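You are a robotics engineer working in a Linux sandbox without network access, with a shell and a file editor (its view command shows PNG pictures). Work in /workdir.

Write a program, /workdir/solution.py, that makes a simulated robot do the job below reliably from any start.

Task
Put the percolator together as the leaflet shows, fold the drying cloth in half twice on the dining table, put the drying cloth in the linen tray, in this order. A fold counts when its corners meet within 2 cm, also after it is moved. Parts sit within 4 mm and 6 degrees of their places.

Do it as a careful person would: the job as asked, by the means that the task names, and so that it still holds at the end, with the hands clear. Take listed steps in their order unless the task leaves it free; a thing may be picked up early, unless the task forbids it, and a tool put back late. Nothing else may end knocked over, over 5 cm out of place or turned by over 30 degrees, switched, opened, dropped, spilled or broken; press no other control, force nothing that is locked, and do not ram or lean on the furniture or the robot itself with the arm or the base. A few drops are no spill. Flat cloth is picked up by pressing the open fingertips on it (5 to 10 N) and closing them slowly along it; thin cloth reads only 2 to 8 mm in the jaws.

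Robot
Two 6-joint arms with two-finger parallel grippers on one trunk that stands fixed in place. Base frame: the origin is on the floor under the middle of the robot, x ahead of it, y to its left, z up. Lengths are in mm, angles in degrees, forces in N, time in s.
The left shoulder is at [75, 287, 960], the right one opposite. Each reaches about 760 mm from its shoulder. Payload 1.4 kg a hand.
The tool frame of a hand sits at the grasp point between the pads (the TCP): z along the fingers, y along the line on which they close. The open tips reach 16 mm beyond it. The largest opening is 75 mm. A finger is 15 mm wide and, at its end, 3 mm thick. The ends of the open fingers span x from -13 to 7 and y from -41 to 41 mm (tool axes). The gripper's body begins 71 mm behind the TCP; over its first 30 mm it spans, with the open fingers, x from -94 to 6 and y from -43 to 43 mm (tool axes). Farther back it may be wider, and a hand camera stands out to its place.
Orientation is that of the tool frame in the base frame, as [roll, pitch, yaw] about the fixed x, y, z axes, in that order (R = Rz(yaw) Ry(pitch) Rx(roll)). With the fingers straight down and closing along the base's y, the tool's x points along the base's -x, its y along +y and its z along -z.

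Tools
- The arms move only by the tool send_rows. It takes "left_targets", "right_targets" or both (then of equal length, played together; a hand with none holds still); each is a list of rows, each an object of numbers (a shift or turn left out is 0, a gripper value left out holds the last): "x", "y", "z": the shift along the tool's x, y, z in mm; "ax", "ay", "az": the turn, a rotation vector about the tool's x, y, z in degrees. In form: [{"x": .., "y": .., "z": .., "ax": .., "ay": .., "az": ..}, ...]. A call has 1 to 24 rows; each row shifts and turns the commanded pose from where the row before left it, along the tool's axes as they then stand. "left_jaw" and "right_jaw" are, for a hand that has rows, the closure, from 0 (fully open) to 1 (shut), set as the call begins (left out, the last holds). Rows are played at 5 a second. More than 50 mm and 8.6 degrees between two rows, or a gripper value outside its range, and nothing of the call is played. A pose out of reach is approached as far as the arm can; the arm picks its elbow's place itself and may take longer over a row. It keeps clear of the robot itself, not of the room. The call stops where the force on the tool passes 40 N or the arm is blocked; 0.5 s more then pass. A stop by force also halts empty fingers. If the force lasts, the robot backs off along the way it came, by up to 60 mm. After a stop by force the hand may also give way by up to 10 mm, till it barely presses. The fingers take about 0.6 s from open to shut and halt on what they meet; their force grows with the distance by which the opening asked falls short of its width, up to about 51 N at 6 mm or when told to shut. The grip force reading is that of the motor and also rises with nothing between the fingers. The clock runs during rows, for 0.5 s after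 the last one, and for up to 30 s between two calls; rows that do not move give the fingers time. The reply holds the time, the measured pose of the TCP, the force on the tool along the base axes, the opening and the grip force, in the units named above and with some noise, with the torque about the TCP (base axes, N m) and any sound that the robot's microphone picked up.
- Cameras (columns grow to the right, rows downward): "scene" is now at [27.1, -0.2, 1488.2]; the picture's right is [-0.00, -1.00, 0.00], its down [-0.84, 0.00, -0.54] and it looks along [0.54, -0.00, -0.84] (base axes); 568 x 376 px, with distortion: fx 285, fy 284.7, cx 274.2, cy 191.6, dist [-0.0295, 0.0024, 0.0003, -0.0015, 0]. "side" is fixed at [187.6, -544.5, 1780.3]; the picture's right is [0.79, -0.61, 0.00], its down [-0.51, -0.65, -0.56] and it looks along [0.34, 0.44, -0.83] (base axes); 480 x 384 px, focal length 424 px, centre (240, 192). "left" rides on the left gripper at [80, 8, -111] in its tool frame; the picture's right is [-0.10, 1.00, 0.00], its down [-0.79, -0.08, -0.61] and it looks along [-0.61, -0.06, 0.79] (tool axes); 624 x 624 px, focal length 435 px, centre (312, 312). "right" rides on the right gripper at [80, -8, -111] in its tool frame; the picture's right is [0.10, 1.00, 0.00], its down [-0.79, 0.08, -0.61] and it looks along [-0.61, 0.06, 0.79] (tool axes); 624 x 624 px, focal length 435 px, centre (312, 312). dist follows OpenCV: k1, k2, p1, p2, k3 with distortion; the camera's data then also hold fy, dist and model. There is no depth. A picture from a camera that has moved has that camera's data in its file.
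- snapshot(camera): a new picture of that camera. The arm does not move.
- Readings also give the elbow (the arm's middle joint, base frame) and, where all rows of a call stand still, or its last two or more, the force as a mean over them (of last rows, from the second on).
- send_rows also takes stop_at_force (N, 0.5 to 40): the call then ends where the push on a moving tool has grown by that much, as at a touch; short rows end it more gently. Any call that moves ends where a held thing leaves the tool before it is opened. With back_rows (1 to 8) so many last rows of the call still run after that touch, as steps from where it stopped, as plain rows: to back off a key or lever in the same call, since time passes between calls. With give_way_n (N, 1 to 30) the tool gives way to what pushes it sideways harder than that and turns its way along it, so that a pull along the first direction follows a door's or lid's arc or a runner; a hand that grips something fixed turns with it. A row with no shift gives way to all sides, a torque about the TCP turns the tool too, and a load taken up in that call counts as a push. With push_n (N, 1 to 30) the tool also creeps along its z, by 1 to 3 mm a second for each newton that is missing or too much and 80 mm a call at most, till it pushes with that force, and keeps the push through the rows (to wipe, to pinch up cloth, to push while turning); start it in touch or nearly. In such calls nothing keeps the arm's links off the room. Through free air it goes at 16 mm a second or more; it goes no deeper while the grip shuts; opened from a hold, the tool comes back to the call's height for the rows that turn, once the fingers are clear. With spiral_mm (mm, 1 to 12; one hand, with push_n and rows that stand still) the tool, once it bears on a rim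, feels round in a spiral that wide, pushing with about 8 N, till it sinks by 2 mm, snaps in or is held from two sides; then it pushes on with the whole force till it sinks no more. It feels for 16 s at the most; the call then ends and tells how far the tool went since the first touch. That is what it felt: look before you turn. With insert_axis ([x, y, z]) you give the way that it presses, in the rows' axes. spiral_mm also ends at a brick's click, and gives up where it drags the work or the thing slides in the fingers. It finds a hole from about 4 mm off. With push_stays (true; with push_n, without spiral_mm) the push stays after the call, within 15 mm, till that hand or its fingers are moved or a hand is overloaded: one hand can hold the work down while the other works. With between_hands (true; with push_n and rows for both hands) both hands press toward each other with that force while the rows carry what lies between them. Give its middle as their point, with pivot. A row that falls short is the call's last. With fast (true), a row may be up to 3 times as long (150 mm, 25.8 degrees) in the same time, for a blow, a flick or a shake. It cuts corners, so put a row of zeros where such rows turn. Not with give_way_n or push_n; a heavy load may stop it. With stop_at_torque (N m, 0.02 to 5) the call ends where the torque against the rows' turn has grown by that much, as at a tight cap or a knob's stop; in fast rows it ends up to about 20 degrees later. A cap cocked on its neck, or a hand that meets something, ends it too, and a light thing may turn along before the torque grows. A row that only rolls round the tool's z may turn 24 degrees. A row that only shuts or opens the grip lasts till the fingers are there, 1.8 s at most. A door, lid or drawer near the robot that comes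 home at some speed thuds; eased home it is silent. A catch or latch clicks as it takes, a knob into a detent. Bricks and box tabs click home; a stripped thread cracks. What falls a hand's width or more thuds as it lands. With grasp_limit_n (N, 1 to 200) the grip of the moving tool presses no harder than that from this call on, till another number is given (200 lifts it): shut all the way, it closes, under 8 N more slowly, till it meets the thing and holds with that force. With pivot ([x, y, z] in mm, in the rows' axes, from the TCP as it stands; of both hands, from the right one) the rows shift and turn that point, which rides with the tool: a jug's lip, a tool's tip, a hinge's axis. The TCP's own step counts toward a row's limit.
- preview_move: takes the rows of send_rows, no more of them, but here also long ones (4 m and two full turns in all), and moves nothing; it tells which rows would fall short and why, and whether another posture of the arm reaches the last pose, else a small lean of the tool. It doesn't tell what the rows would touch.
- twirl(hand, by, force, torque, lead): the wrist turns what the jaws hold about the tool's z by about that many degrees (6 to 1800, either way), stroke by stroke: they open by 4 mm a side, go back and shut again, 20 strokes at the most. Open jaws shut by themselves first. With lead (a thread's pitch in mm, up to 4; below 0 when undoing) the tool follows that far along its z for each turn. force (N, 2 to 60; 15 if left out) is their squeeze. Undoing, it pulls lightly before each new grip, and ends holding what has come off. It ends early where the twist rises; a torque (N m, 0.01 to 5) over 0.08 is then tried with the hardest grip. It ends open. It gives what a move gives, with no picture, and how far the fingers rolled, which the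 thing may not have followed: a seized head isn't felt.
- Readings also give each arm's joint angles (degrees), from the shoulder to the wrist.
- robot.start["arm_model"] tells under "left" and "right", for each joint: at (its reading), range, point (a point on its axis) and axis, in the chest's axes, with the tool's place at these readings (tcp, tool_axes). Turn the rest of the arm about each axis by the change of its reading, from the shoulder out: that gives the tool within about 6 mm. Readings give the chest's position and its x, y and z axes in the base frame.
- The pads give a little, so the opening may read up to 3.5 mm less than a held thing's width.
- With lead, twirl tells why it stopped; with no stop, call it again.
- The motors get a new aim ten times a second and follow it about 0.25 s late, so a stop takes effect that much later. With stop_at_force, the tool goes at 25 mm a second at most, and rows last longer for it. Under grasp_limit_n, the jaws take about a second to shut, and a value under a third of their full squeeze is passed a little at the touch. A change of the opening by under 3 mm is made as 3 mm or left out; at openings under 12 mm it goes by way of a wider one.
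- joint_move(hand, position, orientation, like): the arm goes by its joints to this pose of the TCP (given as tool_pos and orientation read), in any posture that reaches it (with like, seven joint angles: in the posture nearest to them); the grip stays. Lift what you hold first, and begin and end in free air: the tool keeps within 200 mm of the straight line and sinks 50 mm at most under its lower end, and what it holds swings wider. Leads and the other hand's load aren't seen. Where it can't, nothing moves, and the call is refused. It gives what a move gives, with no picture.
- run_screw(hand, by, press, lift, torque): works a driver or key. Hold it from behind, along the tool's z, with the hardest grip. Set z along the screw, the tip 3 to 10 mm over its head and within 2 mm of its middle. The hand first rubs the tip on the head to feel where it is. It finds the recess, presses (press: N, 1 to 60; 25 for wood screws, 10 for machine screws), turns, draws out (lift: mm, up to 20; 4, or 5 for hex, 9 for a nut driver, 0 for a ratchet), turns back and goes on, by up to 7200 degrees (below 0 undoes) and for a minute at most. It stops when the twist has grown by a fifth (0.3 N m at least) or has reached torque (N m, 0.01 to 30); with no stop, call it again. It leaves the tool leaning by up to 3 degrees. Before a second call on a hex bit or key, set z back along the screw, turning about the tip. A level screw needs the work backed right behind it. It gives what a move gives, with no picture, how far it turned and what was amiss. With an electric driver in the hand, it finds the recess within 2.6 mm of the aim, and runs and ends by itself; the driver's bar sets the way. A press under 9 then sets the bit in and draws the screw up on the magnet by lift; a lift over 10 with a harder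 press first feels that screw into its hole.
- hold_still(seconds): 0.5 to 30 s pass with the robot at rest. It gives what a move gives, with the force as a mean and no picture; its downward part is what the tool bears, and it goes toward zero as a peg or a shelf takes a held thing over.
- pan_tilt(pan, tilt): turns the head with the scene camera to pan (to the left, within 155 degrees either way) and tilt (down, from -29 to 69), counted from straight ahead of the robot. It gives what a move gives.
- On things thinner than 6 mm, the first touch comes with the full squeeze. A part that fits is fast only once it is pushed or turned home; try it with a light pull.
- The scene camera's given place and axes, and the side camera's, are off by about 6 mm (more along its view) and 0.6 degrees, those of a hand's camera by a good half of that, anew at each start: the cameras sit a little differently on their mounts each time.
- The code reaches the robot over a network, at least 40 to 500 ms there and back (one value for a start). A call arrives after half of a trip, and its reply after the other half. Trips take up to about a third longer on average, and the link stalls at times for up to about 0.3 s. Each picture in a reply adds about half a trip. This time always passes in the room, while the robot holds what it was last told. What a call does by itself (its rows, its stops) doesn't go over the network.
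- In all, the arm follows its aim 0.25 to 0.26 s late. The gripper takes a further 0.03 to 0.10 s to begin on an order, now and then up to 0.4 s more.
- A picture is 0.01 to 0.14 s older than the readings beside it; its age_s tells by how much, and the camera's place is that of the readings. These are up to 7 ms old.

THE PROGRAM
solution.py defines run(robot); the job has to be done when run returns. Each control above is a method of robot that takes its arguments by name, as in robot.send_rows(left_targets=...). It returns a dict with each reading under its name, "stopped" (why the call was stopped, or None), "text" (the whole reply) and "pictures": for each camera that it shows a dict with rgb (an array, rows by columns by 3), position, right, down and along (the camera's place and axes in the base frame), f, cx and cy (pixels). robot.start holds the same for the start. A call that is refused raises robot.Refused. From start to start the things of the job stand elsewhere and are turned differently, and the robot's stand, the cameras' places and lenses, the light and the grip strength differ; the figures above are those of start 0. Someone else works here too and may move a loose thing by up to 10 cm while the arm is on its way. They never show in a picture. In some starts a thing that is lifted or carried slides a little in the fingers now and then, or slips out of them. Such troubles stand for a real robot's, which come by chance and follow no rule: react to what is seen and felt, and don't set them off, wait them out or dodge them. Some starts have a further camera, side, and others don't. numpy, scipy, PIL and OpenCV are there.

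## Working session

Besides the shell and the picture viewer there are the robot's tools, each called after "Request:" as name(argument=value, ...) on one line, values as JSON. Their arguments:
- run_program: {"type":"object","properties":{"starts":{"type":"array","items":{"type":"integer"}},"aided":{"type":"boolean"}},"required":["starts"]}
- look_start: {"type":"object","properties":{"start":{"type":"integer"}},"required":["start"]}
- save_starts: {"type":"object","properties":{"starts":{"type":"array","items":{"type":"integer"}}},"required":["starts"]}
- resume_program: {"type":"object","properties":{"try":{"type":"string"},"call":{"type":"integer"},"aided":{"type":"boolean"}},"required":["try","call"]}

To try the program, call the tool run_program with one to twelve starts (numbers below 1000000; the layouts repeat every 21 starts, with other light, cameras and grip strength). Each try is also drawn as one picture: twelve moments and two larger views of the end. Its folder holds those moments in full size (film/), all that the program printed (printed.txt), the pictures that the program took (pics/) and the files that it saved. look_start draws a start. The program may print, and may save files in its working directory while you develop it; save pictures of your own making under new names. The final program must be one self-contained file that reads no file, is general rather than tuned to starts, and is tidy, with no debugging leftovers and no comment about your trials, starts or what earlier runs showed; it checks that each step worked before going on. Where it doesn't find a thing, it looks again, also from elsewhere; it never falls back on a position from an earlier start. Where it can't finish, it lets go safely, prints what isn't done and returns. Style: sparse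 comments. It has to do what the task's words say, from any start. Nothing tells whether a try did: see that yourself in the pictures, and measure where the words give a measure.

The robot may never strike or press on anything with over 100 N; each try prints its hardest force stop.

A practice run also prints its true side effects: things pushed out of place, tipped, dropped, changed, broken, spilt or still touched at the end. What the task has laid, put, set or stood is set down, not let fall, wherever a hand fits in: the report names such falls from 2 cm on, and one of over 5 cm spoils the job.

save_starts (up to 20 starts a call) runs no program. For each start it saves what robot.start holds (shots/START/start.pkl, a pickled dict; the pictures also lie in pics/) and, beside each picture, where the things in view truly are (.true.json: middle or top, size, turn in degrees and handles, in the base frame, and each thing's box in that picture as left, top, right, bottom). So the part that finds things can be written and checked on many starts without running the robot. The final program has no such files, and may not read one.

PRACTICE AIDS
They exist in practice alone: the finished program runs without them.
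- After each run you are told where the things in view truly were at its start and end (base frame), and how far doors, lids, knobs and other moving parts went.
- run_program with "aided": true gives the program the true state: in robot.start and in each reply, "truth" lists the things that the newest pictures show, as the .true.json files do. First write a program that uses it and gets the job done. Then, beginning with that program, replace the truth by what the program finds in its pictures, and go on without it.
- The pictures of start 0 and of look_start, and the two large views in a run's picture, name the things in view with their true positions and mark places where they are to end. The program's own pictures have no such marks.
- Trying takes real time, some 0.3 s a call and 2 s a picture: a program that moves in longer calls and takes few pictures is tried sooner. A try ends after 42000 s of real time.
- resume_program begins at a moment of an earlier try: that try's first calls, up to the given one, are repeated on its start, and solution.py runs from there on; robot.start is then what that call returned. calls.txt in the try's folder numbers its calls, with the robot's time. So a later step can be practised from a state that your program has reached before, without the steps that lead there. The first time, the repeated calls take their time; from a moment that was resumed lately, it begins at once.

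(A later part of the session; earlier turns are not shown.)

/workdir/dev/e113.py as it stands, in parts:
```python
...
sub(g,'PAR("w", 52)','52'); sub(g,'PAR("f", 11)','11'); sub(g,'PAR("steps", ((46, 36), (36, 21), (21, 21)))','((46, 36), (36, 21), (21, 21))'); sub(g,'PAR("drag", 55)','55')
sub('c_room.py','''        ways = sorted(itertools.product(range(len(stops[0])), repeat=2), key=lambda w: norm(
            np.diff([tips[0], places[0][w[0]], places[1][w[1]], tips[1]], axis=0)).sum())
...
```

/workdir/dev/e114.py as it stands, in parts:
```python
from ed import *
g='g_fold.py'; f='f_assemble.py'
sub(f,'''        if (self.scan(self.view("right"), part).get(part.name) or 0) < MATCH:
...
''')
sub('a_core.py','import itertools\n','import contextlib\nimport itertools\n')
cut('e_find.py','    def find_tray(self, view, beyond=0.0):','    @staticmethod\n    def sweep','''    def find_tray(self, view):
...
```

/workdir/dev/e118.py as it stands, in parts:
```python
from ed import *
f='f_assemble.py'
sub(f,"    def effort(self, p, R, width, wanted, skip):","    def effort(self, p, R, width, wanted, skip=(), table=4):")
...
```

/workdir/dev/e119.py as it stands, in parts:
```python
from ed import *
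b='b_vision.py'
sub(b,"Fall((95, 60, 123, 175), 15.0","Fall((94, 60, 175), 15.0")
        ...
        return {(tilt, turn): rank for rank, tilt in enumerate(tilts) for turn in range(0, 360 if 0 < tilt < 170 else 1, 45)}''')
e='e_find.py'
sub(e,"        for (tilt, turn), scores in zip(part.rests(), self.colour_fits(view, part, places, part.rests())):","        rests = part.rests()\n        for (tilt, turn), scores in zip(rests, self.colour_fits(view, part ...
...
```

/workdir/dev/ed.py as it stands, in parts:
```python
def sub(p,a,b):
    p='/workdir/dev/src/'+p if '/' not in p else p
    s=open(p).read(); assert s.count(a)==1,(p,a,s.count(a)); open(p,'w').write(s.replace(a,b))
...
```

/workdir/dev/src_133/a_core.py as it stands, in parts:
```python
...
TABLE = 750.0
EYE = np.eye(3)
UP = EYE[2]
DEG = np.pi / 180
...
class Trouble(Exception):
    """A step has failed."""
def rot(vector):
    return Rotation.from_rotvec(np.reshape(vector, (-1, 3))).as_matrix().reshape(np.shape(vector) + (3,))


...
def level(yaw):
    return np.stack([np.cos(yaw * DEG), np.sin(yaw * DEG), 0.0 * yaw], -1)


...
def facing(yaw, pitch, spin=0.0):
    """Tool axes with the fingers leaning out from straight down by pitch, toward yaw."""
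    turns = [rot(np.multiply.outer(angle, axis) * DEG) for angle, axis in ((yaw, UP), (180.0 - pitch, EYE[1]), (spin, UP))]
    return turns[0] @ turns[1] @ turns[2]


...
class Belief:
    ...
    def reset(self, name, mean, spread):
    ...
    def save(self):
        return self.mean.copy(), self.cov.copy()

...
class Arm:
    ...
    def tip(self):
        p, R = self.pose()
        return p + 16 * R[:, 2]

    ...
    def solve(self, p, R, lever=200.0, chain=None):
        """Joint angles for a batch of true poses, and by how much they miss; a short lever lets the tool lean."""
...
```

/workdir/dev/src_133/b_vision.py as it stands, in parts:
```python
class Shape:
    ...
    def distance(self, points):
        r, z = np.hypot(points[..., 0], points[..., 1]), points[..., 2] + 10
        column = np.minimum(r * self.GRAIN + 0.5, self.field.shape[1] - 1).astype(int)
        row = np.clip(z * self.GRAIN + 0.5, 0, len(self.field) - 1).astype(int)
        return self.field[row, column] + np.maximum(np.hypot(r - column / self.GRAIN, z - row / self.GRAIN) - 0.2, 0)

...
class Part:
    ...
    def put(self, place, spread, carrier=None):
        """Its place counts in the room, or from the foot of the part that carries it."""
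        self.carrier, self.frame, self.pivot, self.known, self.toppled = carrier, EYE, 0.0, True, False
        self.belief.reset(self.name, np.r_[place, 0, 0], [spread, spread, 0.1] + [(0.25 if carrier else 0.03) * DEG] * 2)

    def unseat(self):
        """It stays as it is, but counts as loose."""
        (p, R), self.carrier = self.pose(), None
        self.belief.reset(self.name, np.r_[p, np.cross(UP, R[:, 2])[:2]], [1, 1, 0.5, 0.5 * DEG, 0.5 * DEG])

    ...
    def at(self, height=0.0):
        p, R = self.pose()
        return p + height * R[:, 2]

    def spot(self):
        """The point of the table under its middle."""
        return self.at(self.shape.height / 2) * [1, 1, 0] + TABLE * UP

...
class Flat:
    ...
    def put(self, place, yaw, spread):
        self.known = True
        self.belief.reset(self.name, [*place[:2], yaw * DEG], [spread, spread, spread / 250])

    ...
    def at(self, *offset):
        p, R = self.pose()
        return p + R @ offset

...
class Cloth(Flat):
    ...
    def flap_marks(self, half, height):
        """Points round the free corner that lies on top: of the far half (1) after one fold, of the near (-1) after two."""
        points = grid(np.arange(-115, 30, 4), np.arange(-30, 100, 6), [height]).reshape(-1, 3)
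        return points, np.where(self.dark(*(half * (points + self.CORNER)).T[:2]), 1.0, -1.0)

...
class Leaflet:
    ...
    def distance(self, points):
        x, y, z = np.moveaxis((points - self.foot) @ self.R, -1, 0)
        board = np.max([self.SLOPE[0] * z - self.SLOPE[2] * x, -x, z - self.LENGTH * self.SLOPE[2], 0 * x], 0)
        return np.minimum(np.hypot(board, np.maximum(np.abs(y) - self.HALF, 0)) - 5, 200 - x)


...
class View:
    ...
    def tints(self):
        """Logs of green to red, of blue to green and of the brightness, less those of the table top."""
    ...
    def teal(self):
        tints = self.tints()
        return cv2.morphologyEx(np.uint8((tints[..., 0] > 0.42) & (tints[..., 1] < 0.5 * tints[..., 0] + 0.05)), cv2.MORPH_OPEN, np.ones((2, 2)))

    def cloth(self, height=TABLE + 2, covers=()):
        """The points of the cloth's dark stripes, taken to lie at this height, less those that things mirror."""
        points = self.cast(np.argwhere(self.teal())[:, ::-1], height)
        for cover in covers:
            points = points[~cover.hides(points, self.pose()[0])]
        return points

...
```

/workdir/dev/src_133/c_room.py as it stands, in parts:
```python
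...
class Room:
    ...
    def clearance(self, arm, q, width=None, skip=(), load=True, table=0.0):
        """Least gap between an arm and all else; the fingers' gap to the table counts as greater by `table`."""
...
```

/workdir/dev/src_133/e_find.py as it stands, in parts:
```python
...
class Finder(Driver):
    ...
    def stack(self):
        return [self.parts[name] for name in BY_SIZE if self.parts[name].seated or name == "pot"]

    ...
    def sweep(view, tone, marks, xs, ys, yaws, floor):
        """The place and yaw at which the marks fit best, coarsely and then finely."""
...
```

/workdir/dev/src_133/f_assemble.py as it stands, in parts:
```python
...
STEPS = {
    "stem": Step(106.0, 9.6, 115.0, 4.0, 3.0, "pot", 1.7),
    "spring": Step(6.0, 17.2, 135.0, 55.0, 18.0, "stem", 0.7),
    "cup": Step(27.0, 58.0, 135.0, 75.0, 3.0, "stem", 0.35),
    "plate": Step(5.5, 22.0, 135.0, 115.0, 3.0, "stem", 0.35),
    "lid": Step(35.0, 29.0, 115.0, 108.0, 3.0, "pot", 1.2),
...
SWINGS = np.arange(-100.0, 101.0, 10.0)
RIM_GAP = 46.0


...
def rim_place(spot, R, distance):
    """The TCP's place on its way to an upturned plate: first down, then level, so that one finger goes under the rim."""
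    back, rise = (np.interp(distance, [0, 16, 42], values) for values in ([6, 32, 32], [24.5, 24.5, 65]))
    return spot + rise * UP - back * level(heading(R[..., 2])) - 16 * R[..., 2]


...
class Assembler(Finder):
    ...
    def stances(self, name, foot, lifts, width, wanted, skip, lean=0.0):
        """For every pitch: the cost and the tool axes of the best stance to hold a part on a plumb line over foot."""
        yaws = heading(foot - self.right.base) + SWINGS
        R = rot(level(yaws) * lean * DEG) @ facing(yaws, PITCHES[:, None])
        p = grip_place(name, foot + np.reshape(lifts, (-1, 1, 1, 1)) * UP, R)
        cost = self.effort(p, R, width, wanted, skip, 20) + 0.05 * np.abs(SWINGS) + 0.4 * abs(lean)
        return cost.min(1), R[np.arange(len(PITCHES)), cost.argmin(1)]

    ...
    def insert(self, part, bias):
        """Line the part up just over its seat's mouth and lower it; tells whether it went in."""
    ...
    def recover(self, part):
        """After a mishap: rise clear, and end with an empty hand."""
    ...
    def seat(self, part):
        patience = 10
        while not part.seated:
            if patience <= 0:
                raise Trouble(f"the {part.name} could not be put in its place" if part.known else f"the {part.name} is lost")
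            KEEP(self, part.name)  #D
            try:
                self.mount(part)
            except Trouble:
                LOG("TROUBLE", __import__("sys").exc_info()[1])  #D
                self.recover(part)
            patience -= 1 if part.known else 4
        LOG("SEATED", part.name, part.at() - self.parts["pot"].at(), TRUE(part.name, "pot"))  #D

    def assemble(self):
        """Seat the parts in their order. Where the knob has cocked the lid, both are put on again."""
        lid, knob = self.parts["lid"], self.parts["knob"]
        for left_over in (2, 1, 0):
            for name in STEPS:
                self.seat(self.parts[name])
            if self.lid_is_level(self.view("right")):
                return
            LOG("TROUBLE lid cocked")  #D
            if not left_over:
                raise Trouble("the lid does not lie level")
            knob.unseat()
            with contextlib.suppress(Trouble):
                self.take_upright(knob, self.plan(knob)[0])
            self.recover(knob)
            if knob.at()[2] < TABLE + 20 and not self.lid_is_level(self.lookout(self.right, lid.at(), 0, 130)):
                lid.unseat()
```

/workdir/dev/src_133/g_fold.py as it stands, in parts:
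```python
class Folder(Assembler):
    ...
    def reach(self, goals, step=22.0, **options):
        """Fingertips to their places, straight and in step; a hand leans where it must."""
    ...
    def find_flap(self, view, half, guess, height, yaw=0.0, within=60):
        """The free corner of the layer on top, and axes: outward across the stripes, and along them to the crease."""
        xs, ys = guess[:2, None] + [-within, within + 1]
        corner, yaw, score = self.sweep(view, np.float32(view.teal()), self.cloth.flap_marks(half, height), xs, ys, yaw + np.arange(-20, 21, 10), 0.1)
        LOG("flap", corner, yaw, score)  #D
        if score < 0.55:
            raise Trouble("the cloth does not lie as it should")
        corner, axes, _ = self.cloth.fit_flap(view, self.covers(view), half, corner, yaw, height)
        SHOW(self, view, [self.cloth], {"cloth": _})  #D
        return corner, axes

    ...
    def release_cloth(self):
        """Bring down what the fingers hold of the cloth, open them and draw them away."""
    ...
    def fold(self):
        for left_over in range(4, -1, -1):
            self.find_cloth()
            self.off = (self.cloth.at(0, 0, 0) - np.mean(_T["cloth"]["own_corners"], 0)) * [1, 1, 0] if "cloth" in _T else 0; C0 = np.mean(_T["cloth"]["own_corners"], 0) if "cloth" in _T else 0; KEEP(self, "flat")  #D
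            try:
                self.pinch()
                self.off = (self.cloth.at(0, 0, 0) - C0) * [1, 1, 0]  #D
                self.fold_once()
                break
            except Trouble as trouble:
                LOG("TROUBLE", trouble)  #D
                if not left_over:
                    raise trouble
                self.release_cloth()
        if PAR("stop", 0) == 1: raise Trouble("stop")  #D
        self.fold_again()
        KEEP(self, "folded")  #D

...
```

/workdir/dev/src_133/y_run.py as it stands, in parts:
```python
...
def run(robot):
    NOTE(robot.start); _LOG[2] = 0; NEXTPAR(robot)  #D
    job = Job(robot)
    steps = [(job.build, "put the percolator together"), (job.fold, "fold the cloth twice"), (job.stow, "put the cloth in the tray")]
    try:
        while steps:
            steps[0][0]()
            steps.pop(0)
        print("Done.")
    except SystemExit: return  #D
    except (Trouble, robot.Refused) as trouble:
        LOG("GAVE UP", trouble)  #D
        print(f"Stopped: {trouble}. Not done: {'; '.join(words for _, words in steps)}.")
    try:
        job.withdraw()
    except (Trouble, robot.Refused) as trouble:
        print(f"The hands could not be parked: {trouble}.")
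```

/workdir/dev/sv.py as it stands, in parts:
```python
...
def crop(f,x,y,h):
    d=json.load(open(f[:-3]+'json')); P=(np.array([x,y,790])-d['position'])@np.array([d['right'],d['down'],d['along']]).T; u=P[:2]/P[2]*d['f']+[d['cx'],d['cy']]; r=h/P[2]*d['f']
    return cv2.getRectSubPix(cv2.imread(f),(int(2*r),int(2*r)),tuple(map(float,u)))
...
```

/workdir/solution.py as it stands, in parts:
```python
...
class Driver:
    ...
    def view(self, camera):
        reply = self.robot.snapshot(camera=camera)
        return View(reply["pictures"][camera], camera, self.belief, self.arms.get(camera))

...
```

View /workdir/runs/133_start186/film.png

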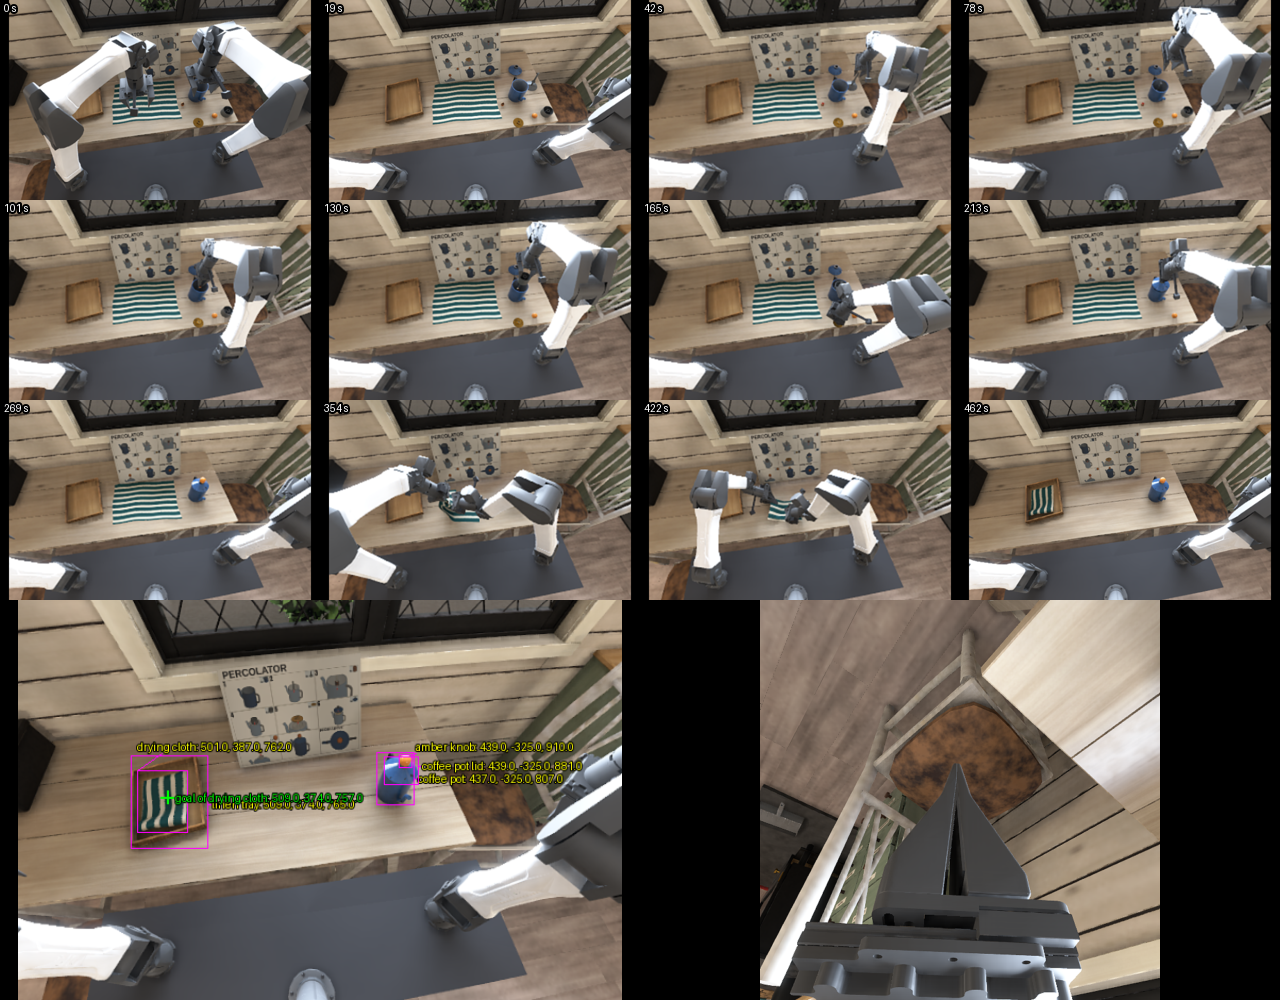

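```bash
cd /workdir && head -c 1500 runs/133_start186/calls.txt; echo; echo ...; grep -n "grasp_limit" runs/133_start186/calls.txt | cut -c1-220 | head -20; ls runs/133_start186/pics | head -8; ls runs/133_start186/pics | wc -l
```

```text
1 4.1 s send_rows
2 5.7 s send_rows
3 5.8 s snapshot
4 8.0 s send_rows
5 8.1 s snapshot
6 10.0 s send_rows
7 10.1 s snapshot
8 12.9 s send_rows
9 14.5 s send_rows
10 14.6 s snapshot
11 16.8 s send_rows
12 16.9 s snapshot
13 18.9 s send_rows
14 19.0 s snapshot
15 19.2 s snapshot
16 23.1 s send_rows
17 23.2 s snapshot
18 26.1 s send_rows
19 26.3 s snapshot
20 29.1 s send_rows
21 29.2 s snapshot
22 31.5 s send_rows
23 31.6 s snapshot
24 34.1 s send_rows
25 36.5 s send_rows
26 36.6 s snapshot
27 38.3 s send_rows
28 38.4 s snapshot
29 39.8 s send_rows
30 39.9 s snapshot
31 41.1 s send_rows
32 42.1 s send_rows
33 43.1 s send_rows
34 44.2 s send_rows
35 47.2 s send_rows
36 48.6 s send_rows
37 48.7 s snapshot
38 51.5 s send_rows
39 51.6 s snapshot
40 53.6 s send_rows
41 53.7 s snapshot
42 55.7 s send_rows
43 55.8 s snapshot
44 57.9 s send_rows
45 58.0 s snapshot
46 60.1 s send_rows
47 60.2 s snapshot
48 62.5 s send_rows
49 62.6 s snapshot
50 64.8 s send_rows
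51 64.9 s snapshot
52 67.1 s send_rows
53 67.2 s snapshot
54 68.7 s send_rows
55 68.8 s snapshot
56 70.2 s send_rows
57 70.3 s snapshot
58 72.4 s send_rows
59 75.2 s send_rows
60 75.3 s snapshot
61 78.0 s send_rows
62 80.3 s send_rows
63 80.4 s snapshot
64 82.0 s send_rows
65 82.1 s snapshot
66 83.5 s send_rows
67 83.6 s snapshot
68 84.8 s send_rows
69 87.8 s send_rows
70 89.2 s send_rows
71 89.3 s snapshot
72 92.3 s send_rows
73 92.4 s snapshot
74 94.6 s send_rows
75 94.7 s snapshot
76 96.7 s send_rows
77 96.8 s snapshot
78 98.9
...
000_left.json
000_left.png
000_right.json
000_right.png
000_scene.json
000_scene.png
000_side.json
000_side.png
226
```

```bash
cd /workdir && awk 'length>130{print FNR": "$0}' solution.py
```

```text
192:         return chain, (np.concatenate([joints, loaded * torque, loaded * np.tanh(torque / 0.05), base[..., :5, :], links, drift, *seat], -2),
323:     "cup": Shape([(5.4, 0), (29.1, 0), (29.1, 40), (26, 40), (26, 3), (8.7, 3), (8.7, 38), (5.4, 38), (5.4, 0)], [1, 2, 3, 6, 7], [1]),
384:         self.belief.reset(self.name, np.r_[middle @ self.frame, 0, (tilt - 90) * DEG], [0.7, spread, spread, 10 * DEG * (tilt < 180), 3 * DEG])
731:         return cv2.morphologyEx(np.uint8((tints[..., 0] > 0.42) & (tints[..., 1] < 0.5 * tints[..., 0] + 0.05)), cv2.MORPH_OPEN, np.ones((2, 2)))
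874:         corners = [(5.4, thick), (far, 0), (far, thick)] + [(5.4, 0), (far / 3, thick), (far / 1.5, thick)] * int(z % 12 == 4 or z < -50)
1227:             points = np.vstack([wings, wings * [-1, 1, 1]]) @ rot(np.outer(np.arange(36) * 5 * DEG, UP)).swapaxes(-1, -2) + pot.at()
1368:         return 40 * np.square(np.maximum(1 - gap / wanted, 0)) + 100 * (gap < 2) + 200 * (miss.max(0) > 0.5) + 1.5 * cramped + stretched
1387:         return self.stances(part.name, self.parts["pot"].at(), lifts, width + 5, 6, [part] + [p for p in self.stack() if p.seated])
1481:                 part.put(np.r_[shift, step.seat - (STEPS[step.taker].seat if step.taker in STEPS else 0)], step.play, part.carrier)
1565:         for x, y in ((0, 0), (0, 0), (1, 0), (-1, 0), (0, 1), (0, -1), (2, 0), (-2, 0), (1, 1), (-1, -1), (1, -1), (-1, 1), (3, 0), (-3, 0)):
1658:         self.grasp(part, take_R, RIM_GAP, FALLS[part.name].width, lambda back: rim_place(part.spot(), take_R, back), stop_at_force=12)
1814:         cost = 200 * (miss.max(0) > 0.5) + 5 * np.maximum(12 - gap, 0) + 0.3 * (156 - spans) + 3.2 * np.abs(swings) + 0.5 * np.abs(leans)
1868:         crease = np.array([max(345, self.room.leaflet.foot[0] - 300), np.clip(self.parts["pot"].at()[1] + 309, middle[1] - 10, middle[1] + 45), TABLE])
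1869:         way = [(middle + 35 * UP, axes, 0), (middle + 140 * UP, axes, 0), (crease + [170, 0, 140], EYE, 0), (crease + [125, 0, 105], EYE, 15),
1890:         corner, yaw, score = self.sweep(view, np.float32(view.teal()), self.cloth.flap_marks(half, height), xs, ys, yaw + np.arange(-20, 21, 10), 0.1)
1911:             self.reach({self.left: (corner + axes @ l_place, rot(-roll * DEG * axes[:, 1]) @ facing(yaw - 180, pitch + self.lean)), self.right: goal}, 20)
1998:             k = np.argmax(np.r_[self.room.clearance(left, left.solve(tips - 16 * R[..., 2], R)[0], width, table=30)[:-1] > 4, True])
2078:             drop = min(arm.tip()[2] - TABLE - 18 - 30 * (self.room.distance(arm.tip() * [1, 1, 0] + (TABLE + 20) * UP) < 40) for arm in holding)
2128:     steps = [(job.build, "put the percolator together"), (job.fold, "fold the cloth twice"), (job.stow, "put the cloth in the tray")]
```

```bash
cd /workdir && mkdir -p pics && python3 - <<'EOF'
from PIL import Image, ImageDraw
import glob
ims=[]
for d in sorted(glob.glob('runs/133_start*')):
    im=Image.open(d+'/film.png').convert('RGB').crop((0,600,640,1000)).crop((60,40,560,300))
    ImageDraw.Draw(im).text((4,4),d[-3:],fill=(255,0,0)); ims.append(im)
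W,H=ims[0].size
m=Image.new('RGB',(W*3,H*4))
for i,im in enumerate(ims): m.paste(im,(i%3*W,i//3*H))
m.save('pics/ends133.png')
EOF
```

```text
(no output)
```

View /workdir/pics/ends133.png

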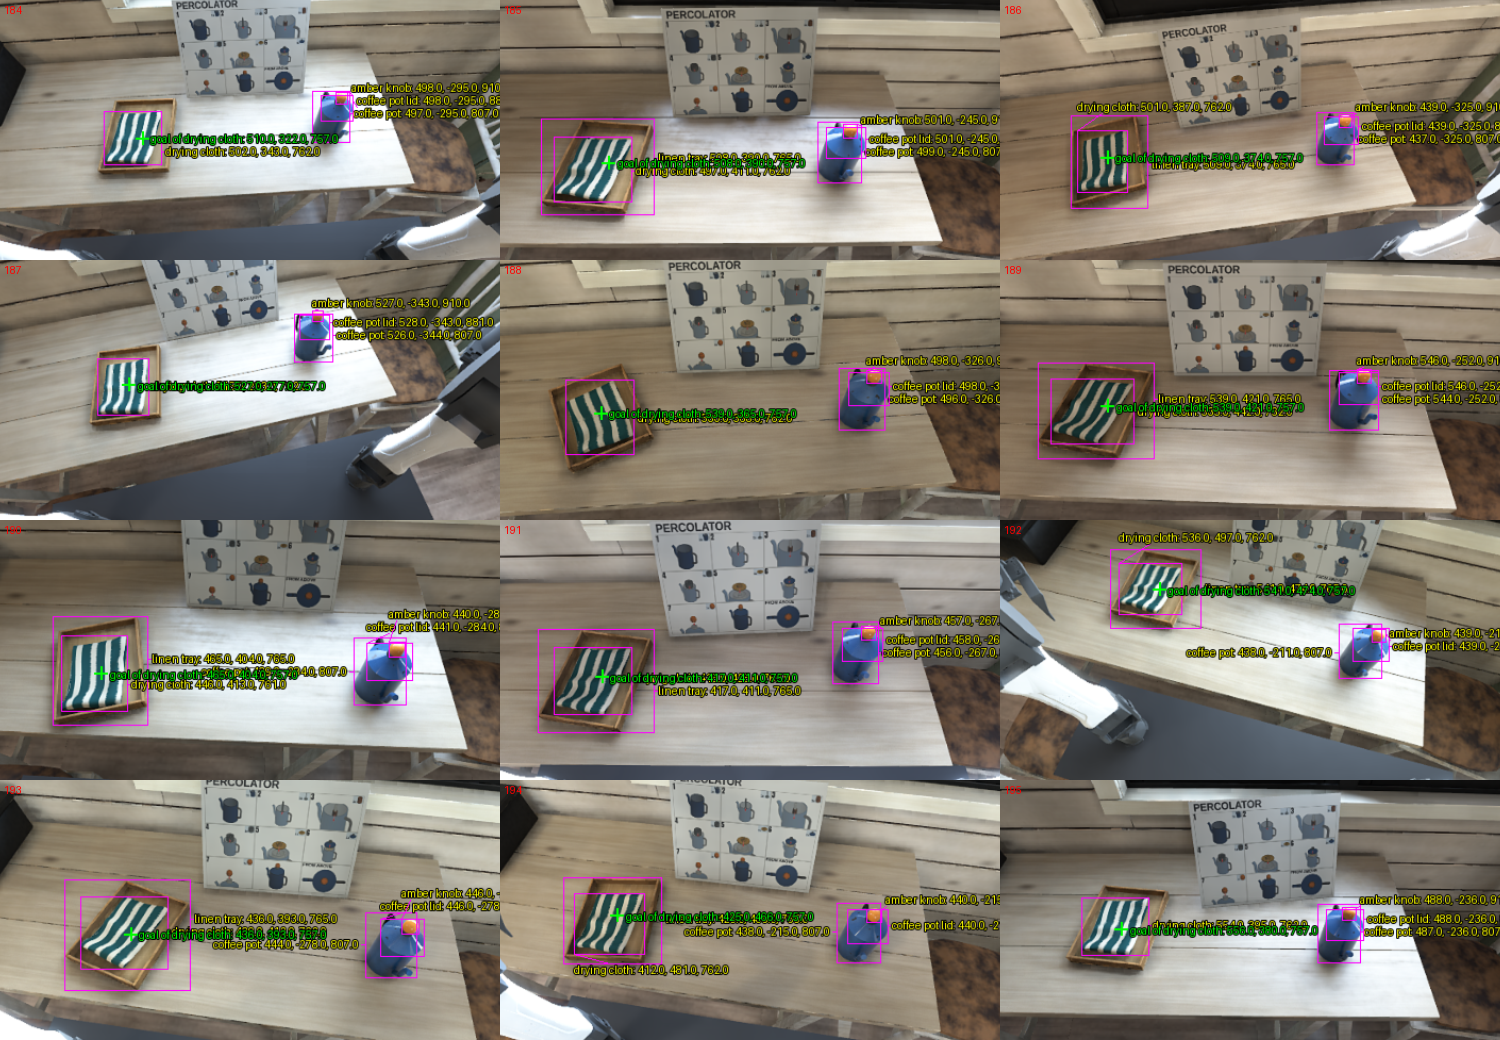

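```bash
cd /workdir/dev && cat > /tmp/e3.py <<'EOF'
import sys; sys.path.insert(0,'/workdir/dev')
from ed import *
sub('a_core.py','''        return chain, (np.concatenate([joints, loaded * torque, loaded * np.tanh(torque / 0.05), base[..., :5, :], links, drift, *seat], -2),
                       np.concatenate([joints, base[..., :3, :]], -2))
''','''        lasting = [joints, loaded * torque, loaded * np.tanh(torque / 0.05), base[..., :5, :], links, drift, *seat]
        return chain, (np.concatenate(lasting, -2), np.concatenate([joints, base[..., :3, :]], -2))
''')
sub('b_vision.py','''(5.4, 38), (5.4, 0)], [1, 2, 3, 6, 7], [1]),''','''(5.4, 38), (5.4, 0)],
                 [1, 2, 3, 6, 7], [1]),''')
sub('b_vision.py','''        self.belief.reset(self.name, np.r_[middle @ self.frame, 0, (tilt - 90) * DEG], [0.7, spread, spread, 10 * DEG * (tilt < 180), 3 * DEG])
''','''        self.belief.reset(self.name, np.r_[middle @ self.frame, 0, (tilt - 90) * DEG],
                          [0.7, spread, spread, 10 * DEG * (tilt < 180), 3 * DEG])
''')
sub('b_vision.py','''        tints = self.tints()
        return cv2.morphologyEx(np.uint8((tints[..., 0] > 0.42) & (tints[..., 1] < 0.5 * tints[..., 0] + 0.05)), cv2.MORPH_OPEN, np.ones((2, 2)))
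''','''        green, blue, _ = self.tints().transpose(2, 0, 1)
        return cv2.morphologyEx(np.uint8((green > 0.42) & (blue < 0.5 * green + 0.05)), cv2.MORPH_OPEN, np.ones((2, 2)))
''')
sub('c_room.py','''        corners = [(5.4, thick), (far, 0), (far, thick)] + [(5.4, 0), (far / 3, thick), (far / 1.5, thick)] * int(z % 12 == 4 or z < -50)
''','''        corners = [(5.4, thick), (far, 0), (far, thick)]
        if z % 12 == 4 or z < -50:
            corners += [(5.4, 0), (far / 3, thick), (far / 1.5, thick)]
''')
sub('e_find.py','''            points = np.vstack([wings, wings * [-1, 1, 1]]) @ rot(np.outer(np.arange(36) * 5 * DEG, UP)).swapaxes(-1, -2) + pot.at()
''','''            turns = rot(np.outer(np.arange(36) * 5 * DEG, UP))
            points = np.vstack([wings, wings * [-1, 1, 1]]) @ turns.swapaxes(-1, -2) + pot.at()
''')
sub('f_assemble.py','''        return 40 * np.square(np.maximum(1 - gap / wanted, 0)) + 100 * (gap < 2) + 200 * (miss.max(0) > 0.5) + 1.5 * cramped + stretched
''','''        near = 40 * np.square(np.maximum(1 - gap / wanted, 0)) + 100 * (gap < 2)
        return near + 200 * (miss.max(0) > 0.5) + 1.5 * cramped + stretched
''')
sub('f_assemble.py','''        return self.stances(part.name, self.parts["pot"].at(), lifts, width + 5, 6, [part] + [p for p in self.stack() if p.seated])
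''','''        skip = [part] + [other for other in self.stack() if other.seated]
        return self.stances(part.name, self.parts["pot"].at(), lifts, width + 5, 6, skip)
''')
sub('f_assemble.py','''                part.put(np.r_[shift, step.seat - (STEPS[step.taker].seat if step.taker in STEPS else 0)], step.play, part.carrier)
''','''                height = step.seat - (STEPS[step.taker].seat if step.taker in STEPS else 0)
                part.put(np.r_[shift, height], step.play, part.carrier)
''')
sub('f_assemble.py','''        for x, y in ((0, 0), (0, 0), (1, 0), (-1, 0), (0, 1), (0, -1), (2, 0), (-2, 0), (1, 1), (-1, -1), (1, -1), (-1, 1), (3, 0), (-3, 0)):
''','''        for x, y in PROBES:
''')
sub('f_assemble.py','''RIM_GAP = 46.0
''','''PROBES = (0, 0), (0, 0), (1, 0), (-1, 0), (0, 1), (0, -1), (2, 0), (-2, 0), (1, 1), (-1, -1), (1, -1), (-1, 1), (3, 0), (-3, 0)
RIM_GAP = 46.0
''')
sub('f_assemble.py','''lambda back: rim_place(part.spot(), take_R, back), stop_at_force=12)''','''lambda back: rim_place(part.spot(), take_R, back),
                   stop_at_force=12)''')
sub('f_assemble.py','''            except Trouble:
                LOG("TROUBLE", __import__("sys").exc_info()[1])  #D
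                self.recover(part)''','''            except Trouble as trouble:
                LOG("TROUBLE", trouble)  #D
                print(f"Setback: {trouble}.")
                self.recover(part)''')
sub('f_assemble.py','''                raise Trouble("the lid does not lie level")
            knob.unseat()''','''                raise Trouble("the lid does not lie level")
            print("Setback: the lid does not lie level.")
            knob.unseat()''')
sub('g_fold.py','''        cost = 200 * (miss.max(0) > 0.5) + 5 * np.maximum(12 - gap, 0) + 0.3 * (156 - spans) + 3.2 * np.abs(swings) + 0.5 * np.abs(leans)
''','''        cost = (200 * (miss.max(0) > 0.5) + 5 * np.maximum(12 - gap, 0) + 0.3 * (156 - spans)
                + 3.2 * np.abs(swings) + 0.5 * np.abs(leans))
''')
sub('g_fold.py','''        crease = np.array([max(345, self.room.leaflet.foot[0] - 300), np.clip(self.parts["pot"].at()[1] + 309, middle[1] - 10, middle[1] + 45), TABLE])
        way = [(middle + 35 * UP, axes, 0), (middle + 140 * UP, axes, 0), (crease + [170, 0, 140], EYE, 0), (crease + [125, 0, 105], EYE, 15),
               (crease + [25, 0, 16], EYE, 30), (crease + 9 * UP, EYE, 30), (crease + 6 * UP, EYE, 30)]
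''','''        crease = np.array([max(345, self.room.leaflet.foot[0] - 300) if self.room.leaflet else 345,
                           np.clip(self.parts["pot"].at()[1] + 309, middle[1] - 10, middle[1] + 45), TABLE])
        way = [(middle + 35 * UP, axes, 0), (middle + 140 * UP, axes, 0), (crease + [170, 0, 140], EYE, 0),
               (crease + [125, 0, 105], EYE, 15), (crease + [25, 0, 16], EYE, 30), (crease + 9 * UP, EYE, 30),
               (crease + 6 * UP, EYE, 30)]
''')
sub('g_fold.py','''        xs, ys = guess[:2, None] + [-within, within + 1]
        corner, yaw, score = self.sweep(view, np.float32(view.teal()), self.cloth.flap_marks(half, height), xs, ys, yaw + np.arange(-20, 21, 10), 0.1)
''','''        (xs, ys), yaws = guess[:2, None] + [-within, within + 1], yaw + np.arange(-20, 21, 10)
        corner, yaw, score = self.sweep(view, np.float32(view.teal()), self.cloth.flap_marks(half, height), xs, ys, yaws, 0.1)
''')
sub('g_fold.py','''            self.reach({self.left: (corner + axes @ l_place, rot(-roll * DEG * axes[:, 1]) @ facing(yaw - 180, pitch + self.lean)), self.right: goal}, 20)
''','''            left_R = rot(-roll * DEG * axes[:, 1]) @ facing(yaw - 180, pitch + self.lean)
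            self.reach({self.left: (corner + axes @ l_place, left_R), self.right: goal}, 20)
''')
sub('g_fold.py','''            k = np.argmax(np.r_[self.room.clearance(left, left.solve(tips - 16 * R[..., 2], R)[0], width, table=30)[:-1] > 4, True])
''','''            gaps = self.room.clearance(left, left.solve(tips - 16 * R[..., 2], R)[0], width, table=30)
            k = np.argmax(np.r_[gaps[:-1] > 4, True])
''')
sub('g_fold.py','''            drop = min(arm.tip()[2] - TABLE - 18 - 30 * (self.room.distance(arm.tip() * [1, 1, 0] + (TABLE + 20) * UP) < 40) for arm in holding)
''','''            tips = np.array([arm.tip() for arm in holding])
            over_something = self.room.distance(tips * [1, 1, 0] + (TABLE + 20) * UP) < 40
            drop = (tips[:, 2] - TABLE - 18 - 30 * over_something).min()
''')
sub('g_fold.py','''                if not left_over:
                    raise trouble
                self.release_cloth()''','''                if not left_over:
                    raise
                print(f"Setback: {trouble}.")
                self.release_cloth()''')
sub('y_run.py','''    steps = [(job.build, "put the percolator together"), (job.fold, "fold the cloth twice"), (job.stow, "put the cloth in the tray")]
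''','''    faults = Trouble, robot.Refused, ValueError, IndexError, cv2.error
    steps = [(job.build, "put the percolator together"), (job.fold, "fold the cloth twice"),
             (job.stow, "put the cloth in the tray")]
''')
sub('y_run.py','''    except (Trouble, robot.Refused) as trouble:
        LOG("GAVE UP", trouble)  #D''','''    except faults as trouble:
        LOG("GAVE UP", trouble, __import__("traceback").format_exc())  #D''')
sub('y_run.py','''    except (Trouble, robot.Refused) as trouble:
        print(f"The hands''','''    except faults as trouble:
        print(f"The hands''')
EOF
python3 /tmp/e3.py; python3 build.py final && cd .. && python3 dev/lint.py; awk 'length>130{print FNR": "$0}' solution.py; diff dev/solution_133.py solution.py | grep -c '^[<>]'; grep -n "^\s*#" solution.py
```

```text
2161 lines
479 edges unused {'eye', 'step'} undefined set() shadows set()
625 edges unused {'eye', 'step'} undefined set() shadows set()
never used: ['__getitem__', 'run']
76
149:        # Over the middle of the table, the readings are off by degrees but only by a few millimetres.
333:# Mean and spread of each thing's colour, as View.tints counts it.
346:# Per part that can topple: the tilts at which it comes to rest, the likeliest first; the height and the width at
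347:# which it is then taken; and the tilt from which it stands up by itself.
831:        # A body may look a little thicker or thinner than it is, which must not be taken for depth.
963:        # A load goes straight up to its height before it goes sideways.
1319:# Per part: the height of the fingertips on it and its width there; the heights of its foot over the table where it
1320:# meets what takes it and where it is seated; how far over its seat it may be let go; what takes it, and its play there.
```

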